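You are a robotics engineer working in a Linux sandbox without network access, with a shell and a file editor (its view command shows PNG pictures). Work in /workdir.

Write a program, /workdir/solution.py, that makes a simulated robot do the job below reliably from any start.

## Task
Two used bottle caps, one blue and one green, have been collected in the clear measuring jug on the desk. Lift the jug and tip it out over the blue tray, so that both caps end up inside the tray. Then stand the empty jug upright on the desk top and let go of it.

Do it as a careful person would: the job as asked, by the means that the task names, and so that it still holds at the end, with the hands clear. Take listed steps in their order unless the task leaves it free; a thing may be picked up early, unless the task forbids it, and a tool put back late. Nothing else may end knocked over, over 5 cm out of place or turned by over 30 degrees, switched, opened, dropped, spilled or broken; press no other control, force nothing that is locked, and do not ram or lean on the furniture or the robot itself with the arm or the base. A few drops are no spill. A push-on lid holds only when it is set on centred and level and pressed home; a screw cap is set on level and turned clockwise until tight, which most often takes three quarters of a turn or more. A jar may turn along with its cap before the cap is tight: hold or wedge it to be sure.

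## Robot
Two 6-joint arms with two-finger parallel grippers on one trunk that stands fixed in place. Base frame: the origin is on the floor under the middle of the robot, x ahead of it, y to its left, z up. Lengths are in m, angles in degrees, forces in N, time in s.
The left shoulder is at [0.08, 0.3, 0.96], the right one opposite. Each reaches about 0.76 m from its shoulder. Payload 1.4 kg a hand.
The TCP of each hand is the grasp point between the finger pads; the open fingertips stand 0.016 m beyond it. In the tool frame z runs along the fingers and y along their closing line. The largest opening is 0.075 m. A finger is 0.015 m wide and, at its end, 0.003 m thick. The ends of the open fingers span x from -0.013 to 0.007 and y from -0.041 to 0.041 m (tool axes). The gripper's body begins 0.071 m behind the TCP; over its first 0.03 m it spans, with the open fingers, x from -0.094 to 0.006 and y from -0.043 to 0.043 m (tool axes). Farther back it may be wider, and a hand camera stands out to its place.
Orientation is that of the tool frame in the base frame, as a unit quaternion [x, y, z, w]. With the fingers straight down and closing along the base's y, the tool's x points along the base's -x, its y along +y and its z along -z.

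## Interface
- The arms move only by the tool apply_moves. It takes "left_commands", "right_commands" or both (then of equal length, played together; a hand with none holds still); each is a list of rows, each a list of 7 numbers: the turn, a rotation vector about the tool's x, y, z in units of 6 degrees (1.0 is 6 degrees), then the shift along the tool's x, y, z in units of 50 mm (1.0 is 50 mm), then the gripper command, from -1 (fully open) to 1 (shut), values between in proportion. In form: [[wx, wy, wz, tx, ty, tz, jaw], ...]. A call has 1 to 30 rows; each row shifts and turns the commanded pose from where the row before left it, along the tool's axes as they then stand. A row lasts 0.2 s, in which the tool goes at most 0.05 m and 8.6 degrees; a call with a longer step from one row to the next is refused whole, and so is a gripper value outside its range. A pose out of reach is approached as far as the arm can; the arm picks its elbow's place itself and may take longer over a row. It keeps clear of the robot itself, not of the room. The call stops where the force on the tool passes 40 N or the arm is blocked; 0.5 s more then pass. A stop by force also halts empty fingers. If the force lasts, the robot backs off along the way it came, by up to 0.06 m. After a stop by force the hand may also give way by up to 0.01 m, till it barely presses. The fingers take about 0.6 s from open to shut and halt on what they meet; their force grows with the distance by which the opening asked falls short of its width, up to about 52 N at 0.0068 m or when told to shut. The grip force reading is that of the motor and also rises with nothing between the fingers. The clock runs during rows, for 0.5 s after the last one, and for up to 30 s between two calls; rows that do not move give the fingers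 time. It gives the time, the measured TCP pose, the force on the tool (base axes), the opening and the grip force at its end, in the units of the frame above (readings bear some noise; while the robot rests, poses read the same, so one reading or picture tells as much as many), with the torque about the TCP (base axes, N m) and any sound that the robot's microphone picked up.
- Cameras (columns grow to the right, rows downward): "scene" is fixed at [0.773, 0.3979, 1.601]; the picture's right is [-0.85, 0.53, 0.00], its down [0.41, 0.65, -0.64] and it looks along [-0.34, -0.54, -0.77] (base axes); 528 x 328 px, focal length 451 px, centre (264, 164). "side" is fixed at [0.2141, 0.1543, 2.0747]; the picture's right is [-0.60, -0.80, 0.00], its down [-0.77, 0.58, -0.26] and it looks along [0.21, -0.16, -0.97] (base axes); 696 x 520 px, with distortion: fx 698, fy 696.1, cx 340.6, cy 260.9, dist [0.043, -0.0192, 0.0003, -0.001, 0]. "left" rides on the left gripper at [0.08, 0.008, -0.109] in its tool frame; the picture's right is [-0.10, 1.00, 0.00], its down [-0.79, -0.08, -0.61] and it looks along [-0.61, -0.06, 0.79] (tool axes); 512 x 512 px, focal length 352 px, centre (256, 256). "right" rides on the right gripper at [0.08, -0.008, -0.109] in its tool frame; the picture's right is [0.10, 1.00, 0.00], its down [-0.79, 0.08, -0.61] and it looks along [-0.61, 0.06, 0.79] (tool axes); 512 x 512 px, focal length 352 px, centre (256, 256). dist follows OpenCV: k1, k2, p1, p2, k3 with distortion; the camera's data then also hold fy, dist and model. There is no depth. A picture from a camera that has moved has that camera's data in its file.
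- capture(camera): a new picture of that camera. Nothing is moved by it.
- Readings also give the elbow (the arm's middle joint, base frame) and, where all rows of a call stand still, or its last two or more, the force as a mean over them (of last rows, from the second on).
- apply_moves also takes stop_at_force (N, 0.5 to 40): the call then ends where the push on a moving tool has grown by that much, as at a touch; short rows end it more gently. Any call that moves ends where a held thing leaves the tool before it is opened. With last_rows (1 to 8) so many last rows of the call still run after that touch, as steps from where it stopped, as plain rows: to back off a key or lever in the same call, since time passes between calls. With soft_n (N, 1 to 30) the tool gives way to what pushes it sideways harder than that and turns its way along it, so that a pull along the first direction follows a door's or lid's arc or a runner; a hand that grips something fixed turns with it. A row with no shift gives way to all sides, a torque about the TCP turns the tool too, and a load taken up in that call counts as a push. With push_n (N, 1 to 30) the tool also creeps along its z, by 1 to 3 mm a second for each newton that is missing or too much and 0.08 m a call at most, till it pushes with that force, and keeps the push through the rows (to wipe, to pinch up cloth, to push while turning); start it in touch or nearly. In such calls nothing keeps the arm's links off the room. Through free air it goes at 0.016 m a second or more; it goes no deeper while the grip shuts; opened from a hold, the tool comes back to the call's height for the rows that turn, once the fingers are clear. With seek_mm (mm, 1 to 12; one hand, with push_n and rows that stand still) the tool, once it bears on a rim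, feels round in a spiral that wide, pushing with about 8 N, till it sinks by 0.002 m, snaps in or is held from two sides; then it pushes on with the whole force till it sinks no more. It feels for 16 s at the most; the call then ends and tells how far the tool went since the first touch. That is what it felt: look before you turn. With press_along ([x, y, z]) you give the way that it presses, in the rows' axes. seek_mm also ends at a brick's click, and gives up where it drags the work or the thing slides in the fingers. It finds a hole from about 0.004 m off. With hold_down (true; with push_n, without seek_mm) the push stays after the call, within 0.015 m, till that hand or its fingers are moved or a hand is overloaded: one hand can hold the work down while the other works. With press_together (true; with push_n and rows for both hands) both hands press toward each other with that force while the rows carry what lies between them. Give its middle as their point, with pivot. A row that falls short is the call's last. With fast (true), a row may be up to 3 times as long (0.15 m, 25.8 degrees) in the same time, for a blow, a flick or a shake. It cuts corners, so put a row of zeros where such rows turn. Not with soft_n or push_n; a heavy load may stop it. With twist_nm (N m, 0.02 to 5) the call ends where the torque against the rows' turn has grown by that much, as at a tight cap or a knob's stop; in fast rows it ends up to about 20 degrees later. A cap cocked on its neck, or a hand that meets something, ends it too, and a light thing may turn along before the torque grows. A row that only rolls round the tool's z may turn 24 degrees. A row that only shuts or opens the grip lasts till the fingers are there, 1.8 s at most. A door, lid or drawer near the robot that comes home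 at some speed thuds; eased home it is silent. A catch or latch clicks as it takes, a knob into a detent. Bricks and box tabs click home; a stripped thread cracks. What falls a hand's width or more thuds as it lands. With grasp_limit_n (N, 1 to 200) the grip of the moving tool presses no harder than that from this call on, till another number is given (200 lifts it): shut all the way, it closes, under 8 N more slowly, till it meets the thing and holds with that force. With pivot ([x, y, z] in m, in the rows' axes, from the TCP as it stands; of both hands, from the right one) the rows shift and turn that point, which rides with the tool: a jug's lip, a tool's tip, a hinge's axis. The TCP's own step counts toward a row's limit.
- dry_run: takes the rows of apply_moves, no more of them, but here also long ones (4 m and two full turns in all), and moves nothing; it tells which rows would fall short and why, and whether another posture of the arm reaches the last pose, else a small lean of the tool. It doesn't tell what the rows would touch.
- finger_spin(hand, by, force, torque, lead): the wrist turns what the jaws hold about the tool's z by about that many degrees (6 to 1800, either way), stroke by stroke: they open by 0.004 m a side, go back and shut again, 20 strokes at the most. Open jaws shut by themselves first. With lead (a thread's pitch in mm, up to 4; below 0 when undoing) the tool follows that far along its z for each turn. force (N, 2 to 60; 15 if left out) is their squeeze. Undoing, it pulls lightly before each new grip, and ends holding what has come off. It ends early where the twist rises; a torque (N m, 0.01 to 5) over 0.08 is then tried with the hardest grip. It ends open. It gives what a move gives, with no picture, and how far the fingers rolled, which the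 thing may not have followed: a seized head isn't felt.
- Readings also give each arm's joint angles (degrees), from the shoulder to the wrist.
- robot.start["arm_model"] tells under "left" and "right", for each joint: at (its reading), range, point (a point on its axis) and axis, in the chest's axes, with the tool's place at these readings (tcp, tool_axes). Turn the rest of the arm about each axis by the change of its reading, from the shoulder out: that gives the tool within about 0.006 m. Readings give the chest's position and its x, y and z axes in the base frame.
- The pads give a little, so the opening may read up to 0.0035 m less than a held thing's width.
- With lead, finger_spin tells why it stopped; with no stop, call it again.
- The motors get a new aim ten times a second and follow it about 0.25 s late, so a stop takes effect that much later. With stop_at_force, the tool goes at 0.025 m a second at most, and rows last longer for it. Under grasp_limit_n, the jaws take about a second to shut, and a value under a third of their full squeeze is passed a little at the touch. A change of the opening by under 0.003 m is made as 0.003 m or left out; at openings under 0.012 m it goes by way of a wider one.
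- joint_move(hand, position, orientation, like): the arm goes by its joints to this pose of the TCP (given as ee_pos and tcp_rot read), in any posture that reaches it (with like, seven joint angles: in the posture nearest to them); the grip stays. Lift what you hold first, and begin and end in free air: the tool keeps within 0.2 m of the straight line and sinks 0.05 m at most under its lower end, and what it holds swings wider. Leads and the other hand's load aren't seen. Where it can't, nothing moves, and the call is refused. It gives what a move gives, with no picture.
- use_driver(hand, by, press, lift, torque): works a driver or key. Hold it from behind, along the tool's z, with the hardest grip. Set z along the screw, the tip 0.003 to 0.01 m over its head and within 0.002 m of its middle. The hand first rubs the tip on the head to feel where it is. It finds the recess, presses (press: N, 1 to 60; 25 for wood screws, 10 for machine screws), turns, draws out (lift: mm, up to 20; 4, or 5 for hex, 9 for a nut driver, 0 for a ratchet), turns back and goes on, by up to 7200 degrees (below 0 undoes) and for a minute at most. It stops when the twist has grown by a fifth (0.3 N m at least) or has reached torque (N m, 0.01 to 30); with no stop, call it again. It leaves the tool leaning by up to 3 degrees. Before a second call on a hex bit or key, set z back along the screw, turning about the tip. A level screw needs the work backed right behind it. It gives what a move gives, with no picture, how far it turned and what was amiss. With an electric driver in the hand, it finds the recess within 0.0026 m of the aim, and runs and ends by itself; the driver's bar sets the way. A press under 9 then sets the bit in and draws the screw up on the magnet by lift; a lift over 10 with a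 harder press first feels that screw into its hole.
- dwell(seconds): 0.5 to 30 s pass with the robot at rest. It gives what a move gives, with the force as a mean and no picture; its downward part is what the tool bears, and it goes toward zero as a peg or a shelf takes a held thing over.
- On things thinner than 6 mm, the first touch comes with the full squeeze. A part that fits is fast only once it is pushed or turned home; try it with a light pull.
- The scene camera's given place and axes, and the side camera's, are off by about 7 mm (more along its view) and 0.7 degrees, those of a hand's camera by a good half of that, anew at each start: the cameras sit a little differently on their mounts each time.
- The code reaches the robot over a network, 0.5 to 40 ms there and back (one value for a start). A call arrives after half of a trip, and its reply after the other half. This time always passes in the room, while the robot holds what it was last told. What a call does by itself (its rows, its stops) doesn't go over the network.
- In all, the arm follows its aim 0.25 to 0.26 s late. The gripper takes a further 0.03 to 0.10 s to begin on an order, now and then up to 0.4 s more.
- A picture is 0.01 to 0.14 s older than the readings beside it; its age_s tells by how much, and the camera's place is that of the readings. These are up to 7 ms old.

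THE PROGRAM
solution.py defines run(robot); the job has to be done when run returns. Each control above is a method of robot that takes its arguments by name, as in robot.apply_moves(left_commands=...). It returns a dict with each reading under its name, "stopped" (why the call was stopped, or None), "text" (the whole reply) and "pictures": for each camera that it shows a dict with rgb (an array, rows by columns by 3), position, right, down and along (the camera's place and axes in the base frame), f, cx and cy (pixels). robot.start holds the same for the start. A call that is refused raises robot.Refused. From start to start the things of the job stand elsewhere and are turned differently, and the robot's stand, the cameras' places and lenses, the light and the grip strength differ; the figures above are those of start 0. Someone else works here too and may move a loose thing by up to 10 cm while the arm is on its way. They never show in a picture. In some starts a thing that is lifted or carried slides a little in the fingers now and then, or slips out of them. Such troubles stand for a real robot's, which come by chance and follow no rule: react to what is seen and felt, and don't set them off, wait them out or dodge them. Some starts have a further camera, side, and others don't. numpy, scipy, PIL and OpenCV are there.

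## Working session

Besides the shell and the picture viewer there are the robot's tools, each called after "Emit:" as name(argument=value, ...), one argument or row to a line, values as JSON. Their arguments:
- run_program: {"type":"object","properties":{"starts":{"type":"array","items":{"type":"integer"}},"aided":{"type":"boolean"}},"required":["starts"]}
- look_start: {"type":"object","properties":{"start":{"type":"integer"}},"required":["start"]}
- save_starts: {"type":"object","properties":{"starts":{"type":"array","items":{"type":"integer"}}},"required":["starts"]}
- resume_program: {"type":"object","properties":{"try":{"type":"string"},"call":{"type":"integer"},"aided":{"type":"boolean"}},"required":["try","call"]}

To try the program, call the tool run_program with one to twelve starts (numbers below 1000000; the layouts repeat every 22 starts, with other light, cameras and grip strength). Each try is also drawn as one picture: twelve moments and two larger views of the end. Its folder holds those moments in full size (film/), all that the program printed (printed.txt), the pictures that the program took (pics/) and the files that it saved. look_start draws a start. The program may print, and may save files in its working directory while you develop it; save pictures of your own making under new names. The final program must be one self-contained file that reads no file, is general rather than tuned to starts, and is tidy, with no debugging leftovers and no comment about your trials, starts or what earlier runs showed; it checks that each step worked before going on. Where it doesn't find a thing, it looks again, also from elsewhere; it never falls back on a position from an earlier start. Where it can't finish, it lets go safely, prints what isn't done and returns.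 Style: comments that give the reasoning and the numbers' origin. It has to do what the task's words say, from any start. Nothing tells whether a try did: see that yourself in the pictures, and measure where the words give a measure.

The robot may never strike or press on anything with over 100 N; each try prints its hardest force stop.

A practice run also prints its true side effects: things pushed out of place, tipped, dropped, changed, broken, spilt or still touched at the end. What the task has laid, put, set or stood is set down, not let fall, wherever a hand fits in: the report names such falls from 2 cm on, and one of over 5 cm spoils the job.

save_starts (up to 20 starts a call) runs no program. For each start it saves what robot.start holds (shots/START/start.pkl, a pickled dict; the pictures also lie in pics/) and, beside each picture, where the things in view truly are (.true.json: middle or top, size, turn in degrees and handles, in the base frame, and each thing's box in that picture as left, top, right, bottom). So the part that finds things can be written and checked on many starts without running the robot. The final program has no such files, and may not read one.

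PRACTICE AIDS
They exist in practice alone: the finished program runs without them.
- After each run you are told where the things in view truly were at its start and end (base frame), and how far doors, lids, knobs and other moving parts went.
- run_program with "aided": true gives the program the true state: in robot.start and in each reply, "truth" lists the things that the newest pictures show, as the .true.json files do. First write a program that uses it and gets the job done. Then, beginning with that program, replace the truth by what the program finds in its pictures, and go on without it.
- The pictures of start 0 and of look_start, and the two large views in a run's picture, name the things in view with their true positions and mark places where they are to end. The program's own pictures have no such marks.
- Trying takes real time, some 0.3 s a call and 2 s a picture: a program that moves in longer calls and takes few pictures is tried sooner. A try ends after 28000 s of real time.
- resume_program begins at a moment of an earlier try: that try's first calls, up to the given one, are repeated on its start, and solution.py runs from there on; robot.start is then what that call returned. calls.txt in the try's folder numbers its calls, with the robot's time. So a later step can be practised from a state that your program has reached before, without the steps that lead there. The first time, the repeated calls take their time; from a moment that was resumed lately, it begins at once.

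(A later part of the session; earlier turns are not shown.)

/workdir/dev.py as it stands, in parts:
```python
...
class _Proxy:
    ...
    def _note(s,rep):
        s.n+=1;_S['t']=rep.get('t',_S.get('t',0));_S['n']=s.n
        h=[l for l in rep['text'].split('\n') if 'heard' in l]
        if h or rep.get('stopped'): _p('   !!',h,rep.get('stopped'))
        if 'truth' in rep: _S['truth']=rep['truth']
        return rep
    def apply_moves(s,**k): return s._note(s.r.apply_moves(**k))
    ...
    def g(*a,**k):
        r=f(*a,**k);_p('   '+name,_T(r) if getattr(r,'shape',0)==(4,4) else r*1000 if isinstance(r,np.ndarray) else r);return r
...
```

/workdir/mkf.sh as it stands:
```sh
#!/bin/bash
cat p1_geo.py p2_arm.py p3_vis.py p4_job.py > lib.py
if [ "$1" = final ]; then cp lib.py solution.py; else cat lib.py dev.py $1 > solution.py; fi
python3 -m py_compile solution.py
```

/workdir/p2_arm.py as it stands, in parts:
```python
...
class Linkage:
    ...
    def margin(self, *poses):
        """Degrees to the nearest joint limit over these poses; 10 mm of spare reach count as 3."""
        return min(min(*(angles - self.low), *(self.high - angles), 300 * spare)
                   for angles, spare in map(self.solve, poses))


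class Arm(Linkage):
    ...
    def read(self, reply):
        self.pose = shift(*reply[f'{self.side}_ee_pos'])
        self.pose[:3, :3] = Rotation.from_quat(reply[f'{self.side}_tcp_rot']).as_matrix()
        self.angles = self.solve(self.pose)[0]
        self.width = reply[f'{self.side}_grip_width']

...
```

```bash
cd /workdir && cat p3_vis.py
```

```text
# ----------------------------------------------------------------------------------------- pictures

class View:
    """A picture with its camera's geometry."""

    def __init__(self, picture):
        self.rgb = np.asarray(picture['rgb'], np.float32)
        self.size = np.array(self.rgb.shape[1::-1])
        self.position = np.array(picture['position'], float)
        self.axes = Rotation.from_matrix([picture[k] for k in ('right', 'down', 'along')]).as_matrix()
        self.focal = np.array([picture['f'], picture.get('fy', picture['f'])])
        self.centre = np.array([picture['cx'], picture['cy']]) - 0.5    # pixel middles are whole numbers
        self.distortion = np.array(picture.get('dist', np.zeros(5)), float)

    def project(self, points):
        local = (points - self.position) @ self.axes.T
        flat = local[..., :2] / np.maximum(local[..., 2:], 1e-3)
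        if self.distortion.any():
            k1, k2, p1, p2, k3 = self.distortion
            x, y = np.moveaxis(np.clip(flat, -2, 2), -1, 0)
            r2 = np.minimum(x * x + y * y, 1)
            radial = 1 + r2 * (k1 + r2 * (k2 + r2 * k3))
            flat = np.stack([x * radial + 2 * p1 * x * y + p2 * (r2 + 2 * x * x),
                             y * radial + p1 * (r2 + 2 * y * y) + 2 * p2 * x * y], -1)
        return flat * self.focal + self.centre

    def shows(self, pixels, border=2):
        return ((pixels > border) & (pixels < self.size - 1 - border)).all(-1)

    def plan(self, height):
        """The picture laid onto the level PLAN at that height, and where it covers it.

        Colours are shares of the picture's own grey, which takes out exposure and colour cast.
        """
        pixels = self.project(np.dstack([PLAN, np.full(PLAN.shape[:2], height)]))
        seen = self.shows(pixels)
        brightness = self.rgb.mean(2)
        grey = np.median(self.rgb[brightness >= np.median(brightness)], axis=0) + 1
        colours = cv2.remap(self.rgb, pixels.astype(np.float32), None, cv2.INTER_LINEAR) / grey
        return (colours * seen[..., None]).astype(np.float32), seen


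def sample(maps, channel, pixels):
    """Bilinear reading of a stack of maps."""
    x = np.clip(pixels[..., 0], 0, maps.shape[2] - 1.001)
    y = np.clip(pixels[..., 1], 0, maps.shape[1] - 1.001)
    i, j = x.astype(int), y.astype(int)
    x, y = x - i, y - j
    return ((maps[channel, j, i] * (1 - x) + maps[channel, j, i + 1] * x) * (1 - y)
            + (maps[channel, j + 1, i] * (1 - x) + maps[channel, j + 1, i + 1] * x) * y)


# The camera sits some millimetres off its stated place. These are the offsets tried, in its own
# axes, and the outline of a fingertip as it sees it (tool axes, y from the pad's face outward).
MOUNT_OFFSETS = np.mgrid[-11:11.1:0.5, -11:11.1:0.5, -16:16.1].reshape(3, -1).T / 1000
FINGERTIP = np.array([[6, 6, -4], [6, 2.4, 16], [6, 0.2, 16], [-4, 0.2, 16], [-17.5, 0.2, 1]]) / 1000


def mount_votes(view, tool, width):
    """For each offset, how well the black fingertips then lie on dark-to-bright edges."""
    down, right = np.gradient(cv2.GaussianBlur(np.log(view.rgb.mean(2) + 10), (0, 0), 1))
    offsets = (MOUNT_OFFSETS @ view.axes)[:, None]
    votes = 0
    for side in (-1, 1):
        corners = carried(tool, (FINGERTIP + [0, width / 2, 0]) * [1, side, 1])
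        for a, b, count in zip(corners, corners[1:], (12, 2, 6, 6)):
            dx, dy = side * unit(view.project(b) - view.project(a))
            edge = np.tanh((down * dx - right * dy) / 0.15)
            points = a + np.outer((np.arange(count) + 0.5) / count, b - a)
            votes = votes + sample(edge[None], 0, view.project(points - offsets)).sum(1)
    return votes


# ----------------------------------------------------------------- tray, caps and desk, by colour

CELL = 0.003                                # about one pixel of the fixed cameras on the desk
PLAN = np.moveaxis(np.mgrid[0:1.1:CELL, -0.9:0.9:CELL], 0, -1)      # all that the arms can reach


def tones(colours):
    """Red, green and blue as logarithms, so that their differences do not change in a shadow."""
    return np.moveaxis(np.log(colours + 0.1), -1, 0)


def disc(radius):
    span = np.arange(-np.ceil(radius / CELL), np.ceil(radius / CELL) + 1) * CELL
    return np.clip((radius - np.hypot(*np.meshgrid(span, span))) / CELL + 0.5, 0, 1).astype(np.float32)


def weighted(values, kernel):
    kernel = (kernel / np.abs(kernel).sum()).astype(np.float32)
    return cv2.filter2D(values.astype(np.float32), -1, kernel, borderType=cv2.BORDER_CONSTANT)


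def peak(values):
    return np.unravel_index(values.argmax(), values.shape)


def distance_from(xy):
    return np.linalg.norm(PLAN - xy, axis=-1)


def outside_tray(tray, xy):
    """How far points lie outside the tray's rim; below zero inside it."""
    return (np.abs((xy - tray[:2, 3]) @ tray[:2, :2]) - TRAY_SIZE / 2).max(-1)


def find_tray(views):
    """The pose of a rectangle of the tray's size that is blue inside and not blue around, or None."""
    votes = voters = 0
    for view in views:
        colours, seen = view.plan(TRAY_RIM_Z)
        red, _, blue = tones(colours)
        is_blue = blue - red > 0.45         # the tray has about 1, grey things 0
        # Black and white things may be the robot in front of the tray, so they have no vote.
        votes_here = seen & (is_blue | ((colours.mean(2) > 0.37) & (colours.mean(2) < 1.5)))
        votes = votes + np.where(is_blue, 1, -1) * votes_here
        voters = voters + votes_here
    votes = (votes / np.maximum(voters, 1))[::2, ::2]
    patch = np.moveaxis(np.mgrid[-36:37, -36:37], 0, -1) * 2 * CELL
    best, tray = 0.3, None                  # a tray in full view scores 0.9, a half hidden one 0.4
    for heading in range(0, 180, 3):
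        outside = outside_tray(turn('z', heading), patch)
        inner = np.clip(0.5 - outside / (2 * CELL), 0, 1)
        fit = weighted(votes, inner - 0.5 * (1 - inner) * (outside < 0.03))
        if fit.max() > best:
            best, tray = fit.max(), shift(*PLAN[::2, ::2][peak(fit)], DESK_Z) @ turn('z', heading)
    return tray


def cap_spots(view, floor_z):
    """Two maps: how much bluer, and how much greener, a cap-sized spot is than its surroundings."""
    colours, seen = view.plan(floor_z + CAP_HEIGHT + WALL)
    red, green, blue = tones(colours)
    around = [np.round(2 * CAP_RADIUS / CELL * turn('z', a)[:2, 0]).astype(int) for a in range(0, 360, 45)]
    spots = []
    for tint in (blue - (red + green) / 2, green - np.maximum(red, blue)):
        middle = weighted(tint, disc(0.8 * CAP_RADIUS))
        # One neighbour may be the cap's mirror image in the jug's wall; the second strongest counts.
        ring = np.sort([np.roll(middle, offset, (0, 1)) for offset in around], axis=0)[-2]
        spots.append(np.maximum(middle - np.maximum(ring, 0), 0) * seen)
    return spots


def find_caps(view, tray):
    """The middle between a blue and a green cap that lie together outside the tray, or None."""
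    blue, green = cap_spots(view, DESK_Z)
    if tray is not None:
        blue, green = (spots * (outside_tray(tray, PLAN) > 0.01) for spots in (blue, green))
    apart = 2 * (FOOT_RADIUS - CAP_RADIUS) + 0.005          # as far as the jug's floor allows
    pair = np.sqrt(blue * cv2.dilate(green, (disc(apart) > 0.5).astype(np.uint8)))
    if pair.max() < 0.23:                   # caps behind glass give 0.3 to 0.8, other things under 0.2
        return None
    first = PLAN[peak(pair)]
    return (first + PLAN[peak(green * (distance_from(first) < apart + CELL))]) / 2


def holds_a_cap(view, jug):
    """Whether a cap shows on the floor of the jug, which stands or hangs upright."""
    inside = distance_from(jug[:2, 3]) < FOOT_RADIUS
    blue, green = cap_spots(view, jug[2, 3])
    return blue[inside].max() > 0.3 or green[inside].max() > 0.15


def caps_in_tray(view):
    """The colours of the caps that show through the tray's opening."""
    tray = find_tray([view])
    if tray is None:
        return set()
    colours, seen = view.plan(TRAY_RIM_Z)
    red, green, blue = np.moveaxis(cv2.blur(colours, (2, 2)), -1, 0)
    inside = seen & (outside_tray(tray, PLAN) < -0.012)
    bluish = inside & (blue - red > 0.25)
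    # The blue cap is more violet than the tray. This ratio changes with neither shade nor glare.
    hue = (green - red) / np.maximum(blue - red, 0.01)
    masks = {'green': inside & (green > 1.2 * np.maximum(red, blue) + 0.03),
             'blue': bluish & (hue < np.median(hue[bluish]) - 0.08)}
    # A cap on its edge covers about half of a cap's disc.
    return {name for name, mask in masks.items() if weighted(mask, disc(CAP_RADIUS)).max() > 0.25}


def clutter(view, near):
    """For each place, the share of the jug's footprint that does not show bare desk."""
    colours, seen = view.plan(DESK_Z)
    sample_area = seen & (distance_from(near) < 0.15)
    if not sample_area.any():
        return np.ones(PLAN.shape[:2])
    offset = tones(colours) - np.median(tones(colours)[:, sample_area], axis=1)[:, None, None]
    light = offset.mean(0)
    speck = light - cv2.morphologyEx(light, cv2.MORPH_OPEN, np.ones((13, 13)))      # crumbs up to 4 cm
    # Shadows keep the desk's hue and take at most half of its light.
    odd = ~seen | (speck > 0.25) | (light > 0.45) | (light < -0.7) | (np.ptp(offset, axis=0) > 0.3)
    return weighted(odd, disc(FOOT_RADIUS + 0.02))          # 2 cm for the fixed cameras' error


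# ---------------------------------------------------------------------------- the jug, by its edges

BINS = 12                                   # directions told apart in half a turn
EDGE, LINE, INK, BLANK = range(4)           # what a piece of the wire model looks like
GOOD_FIT = 0.35                             # a true fit scores 0.4 to 0.8, chance about 0.2


def edge_maps(view, distance):
    """Evidence for edges (both senses), thin lines and red ink in each direction, at three blurs."""
    level = np.percentile(view.rgb.mean(2), 70)
    logs = np.log(view.rgb + 0.25 * level + 1)
    light, red = logs.mean(2), logs[..., 0] - logs[..., 1:].mean(2)
    # The black fingers have far stronger edges than glass has; they are blanked out.
    black = (cv2.blur(view.rgb.max(2), (3, 3)) < 0.38 * level) & (cv2.blur(red, (3, 3)) < np.median(red) + 0.2)
    black = cv2.morphologyEx(black.astype(np.uint8), cv2.MORPH_OPEN, np.ones((3, 3)))
    black = cv2.dilate(black, np.ones((7, 7))) > 0

    def response(image, kernel):
        """In units of the picture's grain, so that dim and bright pictures score alike."""
        value = cv2.filter2D(image, -1, (kernel - kernel.mean()).astype(np.float32))
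        return value / (1.48 * np.median(np.abs(value[~black][::7])) + 1e-6)

    ink = np.clip(0.0008 * view.focal[0] / max(distance - 0.07, 0.05), 1.2, 4.5)    # half a tick's width
    y, x = np.mgrid[-12:13, -12:13]
    maps = np.zeros((4, BINS) + light.shape, np.float32)
    for k, angle in enumerate(np.arange(BINS) * np.pi / BINS):
        along, across = x * np.cos(angle) + y * np.sin(angle), y * np.cos(angle) - x * np.sin(angle)
        window = np.exp(-(along / 4.5) ** 2 / 2 - across ** 2 / 2)
        rise, line = response(light, across * window), response(light, (1 - across ** 2) * window)
        stroke = (1 - (across / ink) ** 2) * np.exp(-(along / 3) ** 2 / 2 - (across / ink) ** 2 / 2)
        # At its outline the glass is darker than what lies beside it, with a dark seam.
        maps[:, k] = (0.8 * rise - 0.6 * line, -0.8 * rise - 0.6 * line,
                      np.hypot(0.5 * rise, line), 0.7 * response(red, stroke))
    # Strong edges count little more than faint ones, and busy places, which fit anything, not at all.
    maps = np.log1p(np.maximum(maps, 0) ** 2 / 4).reshape((-1,) + light.shape)
    for group in np.split(maps, [2 * BINS, 3 * BINS]):
        group -= cv2.blur(group.mean(0), (9, 9))
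    maps = np.tanh(maps / 2)
    maps[:, black] = maps[:, [0, 1, -2, -1]] = maps[:, :, [0, 1, -2, -1]] = 0
    return [maps] + [np.array([cv2.GaussianBlur(cv2.dilate(m, np.ones((k, k))), (0, 0), k / 2.5) for m in maps])
                     for k in (3, 7)]


def wall_radius(z):
    return FOOT_RADIUS + (RIM_RADIUS - FOOT_RADIUS) * z / JUG_HEIGHT


def on_wall(angle, z, inset=0.0):
    angle, z = np.broadcast_arrays(np.radians(angle), z)
    radius = wall_radius(z) - inset
    return np.stack([radius * np.cos(angle), radius * np.sin(angle), z], -1)


def body_lines(eye):
    """The outer and inner outline, the rim and the foot's near edge, as seen from eye (jug frame)."""
    facing, heights = bearing(eye), (0.004, JUG_HEIGHT - 0.003)
    lines = [(on_wall(np.linspace(-145, 145, 41), JUG_HEIGHT + 0.001, WALL), LINE),     # less the spout
             (on_wall(facing + np.linspace(-80, 80, 19), 0.001), EDGE)]
    for inset, look, count in ((0, EDGE, 29), (WALL, LINE, 10)):
        graze = np.degrees(np.arccos(min(1, (wall_radius(eye[2]) - inset) / np.hypot(*eye[:2]))))
        z = np.linspace(*heights, count)
        lines += [(on_wall(facing + graze, z, inset), look), (on_wall(facing - graze, z[::-1], inset), look)]
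    return lines


def handle_lines(eye):
    """The handle's outline and the scale's ticks, which together give the jug's heading."""
    arc = np.radians(np.linspace(0, 90, 8))
    corner_x, corner_z = UPRIGHT_X[1] - BEND_RADIUS, BAR_Z - BEND_RADIUS
    x = np.r_[np.linspace(*UPRIGHT_X, 17)[:-1], corner_x + BEND_RADIUS * np.cos(arc),
              np.linspace(corner_x, RIM_RADIUS + WALL, 5)[1:]]
    z = np.r_[np.linspace(UPRIGHT_END_Z, corner_z, 17)[:-1], corner_z + BEND_RADIUS * np.sin(arc), [BAR_Z] * 4]
    spine = np.c_[x, 0 * x, z]
    along = unit(np.gradient(spine, axis=0))
    normal = unit(np.cross(along, spine - eye))

    def farthest(direction, along):
        """The point of the bar's section (a superellipse of power 3) farthest out that way, and how far."""
        half_axes = np.stack(np.broadcast_arrays(np.cross([0, 1, 0], along) * BAR_THICK, [0, BAR_WIDE, 0])) / 2
        share = (direction * half_axes).sum(-1)
        extent = (np.abs(share) ** 1.5).sum(0) ** (1 / 1.5)
        return ((np.sign(share) * np.sqrt(np.abs(share) / extent))[..., None] * half_axes).sum(0), extent

    side = farthest(normal, along)[0]
    lines = [(spine - side, EDGE), ((spine + side)[::-1], EDGE)]
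    # The upright's free end is a dome, as deep as the bar is thick.
    downward = unit(np.cross(normal[0], spine[0] - eye))
    arc = np.radians(np.linspace(15, 165, 9))[:, None]
    outward = np.cos(arc) * normal[0] - np.sin(arc) * downward * np.sign(downward[2])
    side, extent = farthest(outward, along[:1])
    dome = np.c_[side[:, :2] * extent[:, None], BAR_THICK ** 2 * outward[:, 2]]
    lines.append((spine[0] + dome / np.hypot(extent, BAR_THICK * outward[:, 2])[:, None], EDGE))
    for k, z in enumerate(TICK_Z):
        # The blank beyond both ends keeps a tick from sliding onto the numerals.
        end = TICK_TO[k % 2]
        lines += [(on_wall(np.linspace(TICK_FROM, end, 4 + 2 * (k % 2)), z), INK),
                  (on_wall([TICK_FROM - 3.5, TICK_FROM], z), BLANK), (on_wall([end, end + 3.5], z), BLANK)]
    return lines


class Sketch:
    """The wire model as it looks at one pose. It scores poses near that one."""

    def __init__(self, view, maps, jug, parts=(body_lines, handle_lines)):
        self.view, self.maps = view, maps
        eye = (view.position - jug[:3, 3]) @ jug[:3, :3]
        lines = [line for part in parts for line in part(eye)]
        starts, ends = (np.vstack([points[cut] for points, _ in lines]) for cut in (np.s_[:-1], np.s_[1:]))
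        look = np.concatenate([[look] * (len(points) - 1) for points, look in lines])
        self.points = (starts + ends) / 2
        self.pixels = view.project(carried(jug, self.points))
        run = view.project(carried(jug, ends)) - self.pixels
        direction = np.round(bearing(run.T) / 180 * BINS).astype(int)
        self.channel = np.where(look == EDGE, direction % (2 * BINS),
                                direction % BINS + np.where(look == LINE, 2, 3) * BINS)
        self.weight = np.where(look == BLANK, -0.7, 1.0)

    def score(self, jugs, blur):
        used = self.view.shows(self.pixels, -60) & ((self.weight > 0) | (blur == 0))
        pixels = self.view.project(carried(jugs, self.points[used]))
        return sample(self.maps[blur], self.channel[used], pixels) @ self.weight[used]

    def quality(self):
        """The mean evidence along the lines, where they are in the picture and not blanked out."""
        evidence = sample(self.maps[0], self.channel, self.pixels)[self.weight > 0]
        return evidence.sum() / max(np.count_nonzero(evidence), 25)


def track(view, guess, metres, degrees, maps=None):
    """Fit the jug near a guess that is uncertain by so much at the handle. Gives quality and pose."""
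    maps = maps or edge_maps(view, np.linalg.norm(carried(guess, BAR_MIDDLE / 2) - view.position))
    random = np.random.default_rng(0)
    spread, pivot = np.repeat([metres, np.radians(degrees)], 3), carried(guess, BAR_MIDDLE)[0]

    def poses(x):
        return nudged(guess, x * spread, pivot)

    def scores(sketch, x, blur):
        return sketch.score(poses(x), blur) - 0.5 * (x * x).sum(-1)

    # Search steps are sized by how many pixels they move the model, not by metres.
    first = Sketch(view, maps, guess)
    shown = view.shows(first.pixels)
    slopes = (view.project(carried(poses(0.01 * np.eye(6)), first.points)) - first.pixels)[:, shown] / 0.01
    metric = np.einsum('ipk,jpk->ij', slopes, slopes) / max(shown.sum(), 1)

    def climb(x, *stages):
        """Cross-entropy search; a stage gives its step in pixels, its blur and its rounds."""
        for pixels, blur, rounds in stages:
            sketch = Sketch(view, maps, poses(x))
            cover = np.linalg.inv(metric / pixels ** 2 + 2 * np.eye(6))
            for _ in range(rounds):
                tried = random.standard_normal((200, 6)) @ np.linalg.cholesky(cover).T
                best = tried[np.argsort(-scores(sketch, x + tried, blur))[:25]]
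                x, cover = x + best.mean(0), (cover + best.T @ best / len(best)) / 2
        return scores(sketch, x, 0), tuple(x)

    tried, seeds = 1.2 * random.standard_normal((6000, 6)), []
    for x in tried[np.argsort(-scores(first, tried, 2))[:300]]:
        if len(seeds) < 8 and all((x - seed) @ metric @ (x - seed) > 7 ** 2 for seed in seeds):
            seeds.append(x)
    best = max(climb(seed, (3, 2, 6), (2, 1, 8), (1, 0, 6)) for seed in seeds)
    for pixels in (3, 1.5, 3, 1.5):
        best = max(best, climb(np.array(best[1]), (pixels, 1, 8), (1, 0, 10)))
    jug = poses(np.array(best[1]))
    # The round body fits at any heading, so the handle has to convince by itself.
    return min(Sketch(view, maps, jug, [part]).quality() for part in (body_lines, handle_lines)), jug


def locate(view, xy):
    """Find the jug standing within 4 cm of xy, whichever way it is turned. Gives quality and pose."""
    upright = shift(*xy, DESK_Z)
    maps = edge_maps(view, np.linalg.norm(upright[:3, 3] + [0, 0, JUG_HEIGHT / 2] - view.position))
    random = np.random.default_rng(0)
    # First the round body. The camera is turned some degrees from its reading, which shows as the
    # jug swung about the camera.
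    body = Sketch(view, maps, upright, [body_lines])
    spread = np.r_[0.018, 0.018, 0.005, np.radians([2.5, 2.5, 2.5])]
    jugs = nudged(upright, spread * random.standard_normal((12000, 6)), view.position)
    for keep, blur, jitter in ((400, 2, 0.12), (150, 1, 0.08), (60, 1, 0.05)):
        jugs = jugs[np.argsort(-body.score(jugs, blur))[:keep]]
        tried = np.array([nudged(jugs, jitter * spread * random.standard_normal((keep, 6)), view.position)
                          for _ in range(12)] + [jugs])
        jugs = tried[body.score(tried, 1).argmax(0), np.arange(keep)]
    # Then the handle, all round; the three best headings that differ get a full fit.
    found, bodies = [], body.score(jugs, 1)
    for heading in range(0, 360, 3):
        turned = jugs @ turn('z', heading)
        total = bodies + Sketch(view, maps, turned[bodies.argmax()], [handle_lines]).score(turned, 1)
        found.append((total.max(), heading, turned[total.argmax()]))
    chosen = {}
    for _, heading, jug in sorted(found, key=lambda fit: -fit[0]):
        if len(chosen) < 3 and all(abs((heading - other + 180) % 360 - 180) > 12 for other in chosen):
            chosen[heading] = jug
    return max((track(view, jug, 0.005, 2.5, maps) for jug in chosen.values()), key=lambda fit: fit[0])
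```

```bash
cd /workdir && cat p4_job.py; cat dev.py sm.py lv.py iq.py e1.py
```

```text
# ------------------------------------------------------------------------------------------ the job

ATTEMPTS = 6                                # fresh starts after a setback, before giving up
ROLL = 100                                  # fingers above and below the bar, the camera beside the rim
NARROW = 0.041                              # 15 mm to spare on both sides of the bar, clear of the wall
# The way in, in the jug's frame: the TCP's place, then the fingers' heading and least pitch. The
# lower finger has to pass between the wall and the handle's upright, which leaves 3 mm on either
# side of x = 0.077, so each stop is half as far out as the one before and takes a new picture.
WAY_IN = [((0.053, -0.130, 0.185), 104, 25), ((0.073, -0.070, 0.146), 98, 10),
          ((0.077, -0.036, 0.135), 84, 0), ((0.077, -0.018, 0.135), 84, 0), ((0.077, -0.001, 0.135), 84, 0)]
MIRROR = np.diag([1.0, -1.0, 1.0, 1.0])     # the same way in from the handle's other side
# With the pads' middle on the bar the opening reads 10 to 14 mm. The fingers taper, so it reads less
# as the bar works toward their tips, where it would creep out.
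FIRM_WIDTH = (0.0095, 0.0165)
SHALLOW = 0.009                             # the TCP this far short of the bar's middle is still a hold
CLEAR_Z = TRAY_RIM_Z + 0.028                # lowest point of the carried jug: the arm's errors fit under it
FULL_TIP = 125                              # caps slide once the wall slopes by 20; this makes it 39
LOOKOUTS = [(0.6, 0.0), (0.55, -0.3), (0.55, 0.3)]      # hand views of these cover the desk within reach


def overlook(arm, xy, distance=0.21, pitch=45):
    """A pose that points at a place on the desk from high enough to pass over the jug."""
    target = np.r_[xy, DESK_Z + JUG_HEIGHT / 2]
    poses = [shift(*target) @ pointing(bearing(target - arm.shoulder), p, ROLL) @ shift(z=-distance)
             for p in sorted(range(40, 91, 5), key=lambda p: abs(p - pitch))]
    return max(poses, key=lambda pose: min(arm.margin(pose), 4))


def way_in(arm, jug, mirrored):
    """The stops in the jug's frame, each pitched no more than the wrist needs, and their margin."""
    stops, margins = [], []
    for place, heading, least in WAY_IN:
        poses = [shift(*place) @ pointing(heading, pitch, ROLL) for pitch in range(least, least + 24, 2)]
        if mirrored:
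            poses = [MIRROR @ pose @ MIRROR for pose in poses]
        stops.append(max(poses, key=lambda pose: min(arm.margin(jug @ pose), 3)))
        margins.append(arm.margin(jug @ stops[-1]))
    return stops, min(margins[2:])


def tipped(tray, heading, aside, tip):
    """The jug tipped over the tray, toward a side of its mouth that lies by aside off the spout."""
    lowest = turn('z', aside)
    pose = turn('z', heading) @ lowest @ turn('y', -tip) @ np.linalg.inv(lowest)
    lip, heel = carried(pose @ lowest, np.array([[-SPOUT_REACH, 0, JUG_HEIGHT], [-FOOT_RADIUS, 0, 0]]))
    # The caps fly on by some 3 cm, so the lip stays that far short of the tray's middle.
    over = tray[:2, 3] + 0.03 * turn('z', heading + aside)[:2, 0]
    return shift(*(over - lip[:2]), CLEAR_Z - min(lip[2], heel[2])) @ pose


def plan_pour(arm, tray, grip):
    """The heading and side that keep the joints farthest from their limits, and that margin."""
    def margin(heading, aside):
        return arm.margin(*(tipped(tray, heading, aside, tip) @ grip for tip in np.linspace(0, FULL_TIP, 6)))

    # Over the spout is best: beside it, the jug's weight pulls partly along the fingers.
    for aside in (0, -10, 10, -20, 20):
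        best, heading = max((margin(heading, aside), heading) for heading in range(0, 360, 5))
        if best > 3:
            return heading, aside
    raise Setback('the tray is out of reach for pouring')


class Job:
    def __init__(self, robot):
        self.robot = robot
        self.right, self.left = Arm(robot, 'right'), Arm(robot, 'left')
        self.arm = self.right
        self.jug = None                     # where it stood when last seen, in this run
        self.tray = None
        self.grip = None                    # the tool's pose in the jug's frame, while the jug is held
        self.stops = []                     # the way in as far as it has been gone, to back out along
        self.desk_views = []
        self.poured = False

    # -- looking

    def fixed_views(self):
        return [View(self.robot.capture(camera=name)['pictures'][name])
                for name in ('scene', 'side') if name in self.robot.start['pictures']]

    def travel(self, arm, goal):
        """A long move: first straight up, until the fingertips pass over the jug."""
        rise = max(0.0, DESK_Z + JUG_HEIGHT + 0.05 - arm.pose[2, 3])
        arm.move(shift(z=rise) @ arm.pose, goal, step=0.04)

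    def park(self, arm):
        """Drawn in and turned outward: clear of the work and out of the fixed cameras' way."""
        outward = turn('z', 35 * np.sign(arm.shoulder[1]))
        self.travel(arm, shift(*arm.shoulder) @ outward @ shift(0.28, 0, 0.08) @ pointing(0, 55, 0))

    def use(self, arm):
        if arm is not self.arm:
            self.park(self.arm)
            self.arm = arm

    def look_at(self, xy, **how):
        """A hand picture of a place, by the arm in use unless only the other one reaches it."""
        arms = (self.arm, self.left if self.arm is self.right else self.right)
        self.use(max(arms, key=lambda arm: min(arm.margin(overlook(arm, xy, **how)), 0)))
        self.arm.opening = OPEN
        self.travel(self.arm, overlook(self.arm, xy, **how))
        return self.arm.look()

    def survey(self):
        """Find the tray and the jug. Tells whether there is a cap in the jug."""
        views = self.fixed_views()
        self.desk_views += views
        self.tray = find_tray(views)
        for xy in LOOKOUTS:
            if self.tray is None:
                self.tray = find_tray([self.look_at(xy, distance=0.32)])
        if self.tray is None:
            raise Setback('the tray is not to be seen')
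        for xy in self.places_for_jug(views):
            view = self.look_at(xy)
            caps = find_caps(view, self.tray)
            if caps is not None and np.linalg.norm(caps - xy) > 0.06:       # it was moved meanwhile
                xy, view = caps, self.look_at(caps)
                caps = find_caps(view, self.tray)
            # Without caps to give it away, it may stand anywhere in the 10 cm around.
            guesses = [xy] + [xy + 0.07 * turn('z', a)[:2, 0] for a in range(0, 360, 60)]
            for guess in guesses if caps is None else [caps]:
                quality, jug = locate(view, guess)
                if quality > GOOD_FIT and lean(jug) < 15:
                    self.jug = jug
                    return holds_a_cap(view, jug)
        raise Setback('the jug is not to be seen standing on the desk')

    def places_for_jug(self, views):
        """Places worth a close look, the likeliest first."""
        pairs = [xy for xy in (find_caps(view, self.tray) for view in views) if xy is not None]
        last_seen = [] if self.jug is None else [self.jug[:2, 3]]
        yield from last_seen + pairs if self.poured else pairs + last_seen
        for xy in LOOKOUTS:
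            caps = find_caps(self.look_at(xy, distance=0.32), self.tray)
            if caps is not None:
                yield caps

    # -- taking hold

    def take(self):
        """Steer the fingers onto the handle's top bar, shut them and lift the jug."""
        def ease(choice):
            return min(way_in(choice[0], self.jug, choice[1])[1], 3)

        arm, mirrored = max(((arm, mirrored) for arm in (self.arm, self.right, self.left)
                             for mirrored in (False, True)), key=ease)
        if ease((arm, mirrored)) < -2:
            raise Setback("the jug's handle is out of reach")
        if arm is not self.arm:
            self.use(arm)
            self.jug = locate(self.look_at(self.jug[:2, 3]), self.jug[:2, 3])[1]
        stops = way_in(arm, self.jug, mirrored)[0]
        plan_pour(arm, self.tray, stops[-1])                # no use lifting what cannot be poured
        for k, stop in enumerate(stops):
            arm.opening = OPEN if k == 0 else NARROW
            self.stops.append(stop)
            for _ in range(3):
                arm.move(self.jug @ stop, step=(0.03, 0.02, 0.012, 0.006, 0.006)[k])
                self.follow(*((0.009, 2.5) if k == 0 else (0.004, 1.5)))
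                miss = (np.linalg.inv(self.jug) @ arm.pose - stop)[:3, 3]
                if k < 2 or (np.abs(miss) < (0.004, 0.005, 0.007)).all():
                    break
        self.empty_sag = arm.sag
        self.stand = self.jug
        self.grip = np.linalg.inv(self.jug) @ arm.pose
        arm.grip(SHUT)
        self.check_hold(look=True)
        # The first 4 cm mostly take up the arm's sag; a bad hold shows before the jug is high.
        self.carry(shift(z=0.035) @ self.stand, step=0.015)
        self.check_hold(look=True)
        self.carry(shift(z=CLEAR_Z + 0.01 - DESK_Z) @ self.stand, step=0.02)
        self.check_hold()

    def follow(self, metres, degrees):
        """Fit the standing jug anew in the hand's picture."""
        view = self.arm.look()
        quality, jug = track(view, self.jug, metres, degrees)
        if quality < GOOD_FIT:
            quality, jug = track(view, self.jug, 2.5 * metres, 2 * degrees)
        if quality < GOOD_FIT:
            raise Setback('the jug is not where it was')
        self.jug = jug

    def see_grip(self):
        """Update how the jug sits in the fingers, if the picture shows it well enough."""
        quality, jug = track(self.arm.look(), self.held_jug(), 0.005, 4)
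        if quality > GOOD_FIT:
            self.grip = np.linalg.inv(jug) @ self.arm.pose

    def held_jug(self):
        return self.arm.pose @ np.linalg.inv(self.grip)

    def check_hold(self, look=False):
        if not FIRM_WIDTH[0] < self.arm.width < FIRM_WIDTH[1]:
            raise Setback(f'the hold on the handle is not firm (opening {1000 * self.arm.width:.1f} mm)')
        if look:
            self.see_grip()
            if self.grip[1, 3] * np.sign(self.grip[1, 2]) < -SHALLOW:
                raise Setback('the handle sits too near the fingertips')

    def carry(self, *jugs, **how):
        self.arm.move(*(jug @ self.grip for jug in jugs), **how)

    # -- pouring

    def pour(self):
        """Carry the jug over the tray, wherever that is by now, and tip it out."""
        for _ in range(3):
            heading, aside = plan_pour(self.arm, self.tray, self.grip)
            self.carry(shift(z=0.01) @ tipped(self.tray, heading, aside, 0))
            self.check_hold()
            views = self.fixed_views()
            planned, self.tray = self.tray, find_tray(views)
            if self.tray is None:           # hidden by the arm, or moved out of the pictures
                self.tray = planned
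            if np.linalg.norm(self.tray[:2, 3] - planned[:2, 3]) < 0.025:
                break
        else:
            raise Setback('the tray does not stay in its place')
        self.desk_views += views
        self.tipping = (planned, heading, aside)
        # Slowly past the level, so that the caps drop from the lip instead of being thrown.
        for tip, degrees in ((45, 7), (85, 7), (FULL_TIP, 2.5)):
            self.tip_to(tip, degrees)
            self.check_hold()
        self.arm.wait(1.0)
        self.poured = True
        self.tip_to(0, 7)

    def tip_to(self, tip, degrees):
        now = lean(self.held_jug())
        tips = np.linspace(now, tip, 2 + int(abs(tip - now) / 14))[1:]
        self.carry(*(tipped(*self.tipping, t) for t in tips), degrees=degrees)

    # -- setting down

    def free_place(self):
        """A pose for the jug near where it stood: on bare desk, off the tray and within reach."""
        here = self.stand[:2, 3]
        cost = np.min([clutter(view, here) for view in self.desk_views[-4:]], axis=0)
        # A crumb of 1 square cm is 0.7 % of the footprint; that is worth going 10 cm for.
        cost += 0.07 * distance_from(here)
        for point, room in ((0, RIM_RADIUS + 0.03), (UPRIGHT_X[0], 0.04)):
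            cost += 10 * np.maximum(room - outside_tray(self.tray, PLAN + point * self.stand[:2, 0]), 0)
        coarse = np.s_[::3, ::3]
        for xy in PLAN[coarse].reshape(-1, 2)[np.argsort(cost[coarse], axis=None)[:400]]:
            place = shift(*(xy - here)) @ self.stand
            if self.arm.margin(place @ self.grip, shift(z=0.08) @ place @ self.grip) > 1:
                return place
        return self.stand

    def hover(self, place):
        """Bring the jug upright over a place, passing high enough over the tray."""
        self.carry(shift(z=CLEAR_Z + 0.01 - DESK_Z) @ place)

    def set_down(self, place):
        """Lower the jug until the desk bears it, and open the fingers."""
        arm = self.arm
        self.see_grip()
        self.carry(shift(z=0.02) @ place, step=0.015)
        self.carry(place, step=0.005, free=False)
        # Hand the weight over to the desk, then ask for 8 mm more at a time until the hand stays put.
        arm.sag = self.empty_sag
        for _ in range(6):
            before = arm.pose[2, 3]
            place = shift(z=-0.008) @ place
            self.carry(place, step=0.004, free=False)
            if before - arm.pose[2, 3] < 0.003:
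                break
        self.jug, self.grip = self.held_jug(), None
        arm.grip(NARROW)

    def back_out(self):
        """Leave the handle the way the hand came."""
        stops, self.stops = self.stops[::-1], []
        if len(stops) > 2:
            quality, jug = track(self.arm.look(), self.jug, 0.005, 4)
            if quality > GOOD_FIT:
                self.jug = jug
            self.arm.move(*(self.jug @ stop for stop in stops[1:-2]), step=0.008)
        if stops:
            self.arm.move(*(self.jug @ stop for stop in stops[-2:]), step=0.02)

    def let_go(self):
        """After a setback: put down what is held, and get the hand clear."""
        if self.grip is not None and self.arm.width < 0.003:        # it has slipped out
            self.jug, self.grip, self.stops = self.held_jug(), None, []
            self.arm.sag = self.empty_sag
            self.arm.grip(NARROW)
            self.arm.move(shift(z=0.04) @ self.arm.pose @ shift(z=-0.06), step=0.015)
        if self.grip is not None:
            if lean(self.held_jug()) > 25:
                self.tip_to(0, 7)
            place = self.stand
            if np.linalg.norm(self.held_jug()[:2, 3] - place[:2, 3]) > 0.04:
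                place = self.free_place()
                self.hover(place)
            self.set_down(place)
        self.back_out()

    # -- the whole

    def empty_jug(self):
        self.take()
        for _ in range(2):
            self.pour()
            place = self.free_place()
            self.hover(place)
            if not any(holds_a_cap(view, self.held_jug()) for view in self.fixed_views()):
                break
            self.check_hold(look=True)
        self.set_down(place)
        self.back_out()

    def missing_caps(self):
        """The caps that no camera shows in the tray; the hand looks only if the fixed ones fail."""
        missing = {'blue', 'green'}
        self.park(self.arm)
        for view in self.fixed_views():
            missing -= caps_in_tray(view)
        if missing:
            missing -= caps_in_tray(self.look_at(self.tray[:2, 3], pitch=70))
        return sorted(missing)

    def work(self):
        """Returns what is left undone. Each round begins with a look, which checks the one before."""
        trouble = None
        for _ in range(ATTEMPTS):
            try:
                self.let_go()
                has_caps = self.survey()
                if self.poured and not has_caps and outside_tray(self.tray, self.jug[:2, 3]) > 0:
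                    return [f'the {colour} cap is not seen in the tray' for colour in self.missing_caps()]
                trouble = 'the jug was not seen empty on the desk after the last pour'
                self.empty_jug()
            except Setback as setback:
                trouble = str(setback)
                print(f'Setback: {trouble}.')
        return [trouble] + ([] if self.poured else ['the caps are not poured out'])


def run(robot):
    job = Job(robot)
    undone = []
    try:
        job.park(job.left)
        undone = job.work()
        job.let_go()
        job.park(job.arm)
    except (Setback, robot.Refused) as trouble:
        undone.append(f'the hand could not be taken clear: {trouble}')
    print('Not done: ' + '; '.join(undone) + '.' if undone else
          'Done: both caps are in the tray and the empty jug stands on the desk.')


# ======== DEV ONLY
import pickle as _pk,traceback as _tb,builtins as _bi,sys as _sys
np.set_printoptions(precision=1,suppress=True,linewidth=200)
_LOG=open('trace.txt','w');_REC=[];_S={}
def _p(*a): _LOG.write(f"{_S.get('t',0):6.1f} "+' '.join(map(str,a))+'\n');_LOG.flush()
def print(*a): _p('PRINT',*a);_bi.print(*a)
def _who(n=2):
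    f=_sys._getframe(n);o=[]
    while f and len(o)<3:
        if f.f_code.co_name[0] not in '_<': o.append(f.f_code.co_name)
        f=f.f_back
    return '<'.join(o)
def _T(T): return f"{T[:3,3]*1000} h{bearing(T[:3,0]):.0f} l{lean(T):.1f}"
class _Proxy:
    def __init__(s,r): s.r=r;s.start=r.start;s.Refused=r.Refused;s.n=0
    def _note(s,rep):
        s.n+=1;_S['t']=rep.get('t',_S.get('t',0));_S['n']=s.n
        h=[l for l in rep['text'].split('\n') if 'heard' in l]
        if h or rep.get('stopped'): _p('   !!',h,rep.get('stopped'))
        if 'truth' in rep: _S['truth']=rep['truth']
        return rep
    def apply_moves(s,**k): return s._note(s.r.apply_moves(**k))
    def capture(s,camera):
        rep=s._note(s.r.capture(camera=camera));j=_S['job']
        _REC.append(dict(n=s.n,t=_S['t'],who=_who(),cam=camera,pic=rep['pictures'][camera],truth=rep.get('truth'),pose=j.arm.pose,w=j.arm.width,jug=j.jug,grip=j.grip,tray=j.tray))
        if 'truth' in rep: _p('   truth',camera,[(t['name'][-4:],t['centre'],t['yaw'],t['tilt']) for t in rep['truth'] if any(k in t['name'] for k in('jug','tray','cap'))])
        return rep
_move=Arm.move
def _mv(s,*g,**k):
    try: _move(s,*g,**k)
    finally: _p(f"#{_S.get('n')} move",_who(),s.side[0],g[-1][:3,3]*1000,'err',(s.pose-g[-1])[:3,3]*1000,between(g[-1],s.pose)[0],'sag',s.sag,f'm{s.margin(g[-1]):.0f} w{s.width*1000:.1f}')
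Arm.move=_mv
_track=track
def track(v,g,m,d,maps=None):
    q,T=_track(v,g,m,d,maps);a=_S['job'].arm;G=np.linalg.inv(T)@a.pose
    if maps is None: _REC[-1].update(fit=T,guess=g,pos=v.position.copy(),q=q)
    _p('   track',_who(),f'q{q:.2f}',_T(T),'d',between(g,T)[0],(carried(T,BAR_MIDDLE)-carried(g,BAR_MIDDLE))[0]*1000,'TCP',G[:3,3]*1000,f'yaw{bearing(G[:3,2]):.0f} pit{-np.degrees(np.arcsin(G[2,2])):.0f} roll{np.degrees(np.arctan2(G[2,1],-G[2,0])):.0f} w{a.width*1000:.1f}',MOUNT_OFFSETS[a.mount_votes.argmax()]*1000 if a.opening==OPEN else '')
    return q,T
def _wrap(name):
    f=globals()[name]
    def g(*a,**k):
        r=f(*a,**k);_p('   '+name,_T(r) if getattr(r,'shape',0)==(4,4) else r*1000 if isinstance(r,np.ndarray) else r);return r
    globals()[name]=g
for _n in('find_tray','find_caps','holds_a_cap','caps_in_tray','plan_pour'): _wrap(_n)
_init=Job.__init__
def _ini(s,r): _S['job']=s;_init(s,r)
Job.__init__=_ini
_run=run
def run(robot):
    try: _run(_Proxy(robot))
    except Exception: _p(_tb.format_exc());raise
    finally: _pk.dump(_REC,open('log.pkl','wb'))
import sys,glob,re
for d in sorted(glob.glob(f'runs/{sys.argv[1]}*'),key=lambda d:(d[:8],int(d.split('start')[1].split('_')[0]))):
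    L=open(d+'/trace.txt').read().split('\n')
    q=lambda k:' '.join(re.search(r' q(-?[\d.]+)',l).group(1).replace('0.','.') for l in L if 'track '+k in l)
    g=[re.search(r'TCP (\[.*?\]).*roll(-?\d+) w([\d.]+)',l).groups() for l in L if 'track see_grip' in l]
    g=[f"{[round(float(x)) for x in a[1:-1].split()]}r{r}w{w}".replace(' ','') for a,r,w in g]
    print(d[5:],'L',q('locate'),'| F',q('follow'),'| G',q('see_grip'),'| B',q('back_out'),'|',g[0] if g else '',g[-1] if g else '',[l[7:] for l in L if ('PRINT' in l and 'Done:' not in l) or ('!!' in l and 'None' not in l) or 'Error' in l] or '')
import sys,pickle,glob,cv2
from lib import *
from mont import mont
def show(d,t0,t1,cams,fit=True):
    ims=[];lab=[]
    for e in pickle.load(open(glob.glob(f'runs/{d}')[0]+'/log.pkl','rb')):
        if t0<=e['t']<=t1 and e['cam'] in cams:
            v=View(e['pic']);im=np.clip(v.rgb[...,::-1]*120/np.percentile(v.rgb.mean(2),70),0,255).astype(np.uint8).copy()
            if 'fit' in e and fit:
                v.position=e['pos']
                for u,w in np.clip(Sketch(v,None,e['fit']).pixels,-9,999): cv2.circle(im,(int(u),int(w)),1,(0,255,255),-1)
            ims.append(im);lab.append(f"{d[-3:]} {e['t']:.0f}s w{e['w']*1000:.1f} q{e.get('q',0):.2f}")
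    return ims,lab
if __name__=='__main__':
    ims,lab=show(sys.argv[1],float(sys.argv[2]),float(sys.argv[3]),sys.argv[4].split(','))
    mont(ims,'v/a.png',int(sys.argv[5]),int(sys.argv[6]),lab)
from lib import *
import pickle,glob
np.set_printoptions(precision=2,suppress=True,linewidth=200)
def parts(v,M,T):
    out=[]
    b=Sketch(v,M,T,[body_lines]);h=Sketch(v,M,T,[handle_lines]);ink=(h.channel>=3*BINS)&(h.weight>0)
    for s,k in((b,b.weight>0),(h,h.channel<2*BINS),(h,ink)):
        e=sample(M[0],s.channel,s.pixels)[k];out.append(f"{e.sum()/max(1,np.count_nonzero(e)):.2f}/{np.count_nonzero(e)}")
    return ' '.join(out)
if __name__=='__main__':
  for d in sorted(glob.glob('runs/014*')):
    o=[]
    for e in pickle.load(open(d+'/log.pkl','rb')):
        if 'see_grip' in e['who']:
            v=View(e['pic']);v.position=e['pos'];T=e['fit'];M=edge_maps(v,np.linalg.norm(carried(T,BAR_MIDDLE/2)-v.position));o.append(parts(v,M,T))
    print(d[-2:],' | '.join(o))
import numpy as np
from scipy.spatial.transform import Rotation
def run(robot):
    r=robot.start
    def show(tag,r):
        j=[t for t in robot.capture(camera='side')['truth'] if 'jug' in t['name']]
        print(tag,r['t'],r['right_ee_pos'][2],'w',r['right_grip_width'],'F',r['right_gripper_force'],r['right_wrist_force'],r['right_wrist_torque'],j and (j[0]['tilt'],j[0]['foot_top_z'][0]))
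    R=Rotation.from_quat(r['right_tcp_rot']).as_matrix() if 'right_tcp_rot' in r else None
    if R is None:
        r=robot.dwell(seconds=.5);R=Rotation.from_quat(r['right_tcp_rot']).as_matrix()
    show('start',r)
    up=list(R.T@[0,0,1.])
    for k in range(8):
        r=robot.apply_moves(right_commands=[[0,0,0]+[u*.1 for u in up]+[1]]*2);show(k,r)
    for k in range(3):
        r=robot.dwell(seconds=2);show('dwell',r)
```

```bash
cd /workdir && python3 - <<'E'
s=open('dev.py').read()
s=s.replace("""        if 'truth' in rep: _S['truth']=rep['truth']
""","""        if 'truth' in rep: _S['truth']=rep['truth']
        sd=_S['job'].arm.side if 'job' in _S and hasattr(_S['job'],'arm') else 'right'
        if sd+'_gripper_force' in rep: _S['F']=rep[sd+'_gripper_force']
""")
s=s.replace("""f'm{s.margin(g[-1]):.0f} w{s.width*1000:.1f}')""","""f'm{s.margin(g[-1]):.0f} w{s.width*1000:.1f} F{_S.get("F")}')""")
s=s.replace("""def apply_moves(s,**k): return s._note(s.r.apply_moves(**k))""","""def apply_moves(s,**k): return s._note(s.r.apply_moves(**k))
    def dwell(s,**k): return s._note(s.r.dwell(**k))""")
open('dev.py','w').write(s)
E
./mkf.sh && echo ok
```

```text
ok
```

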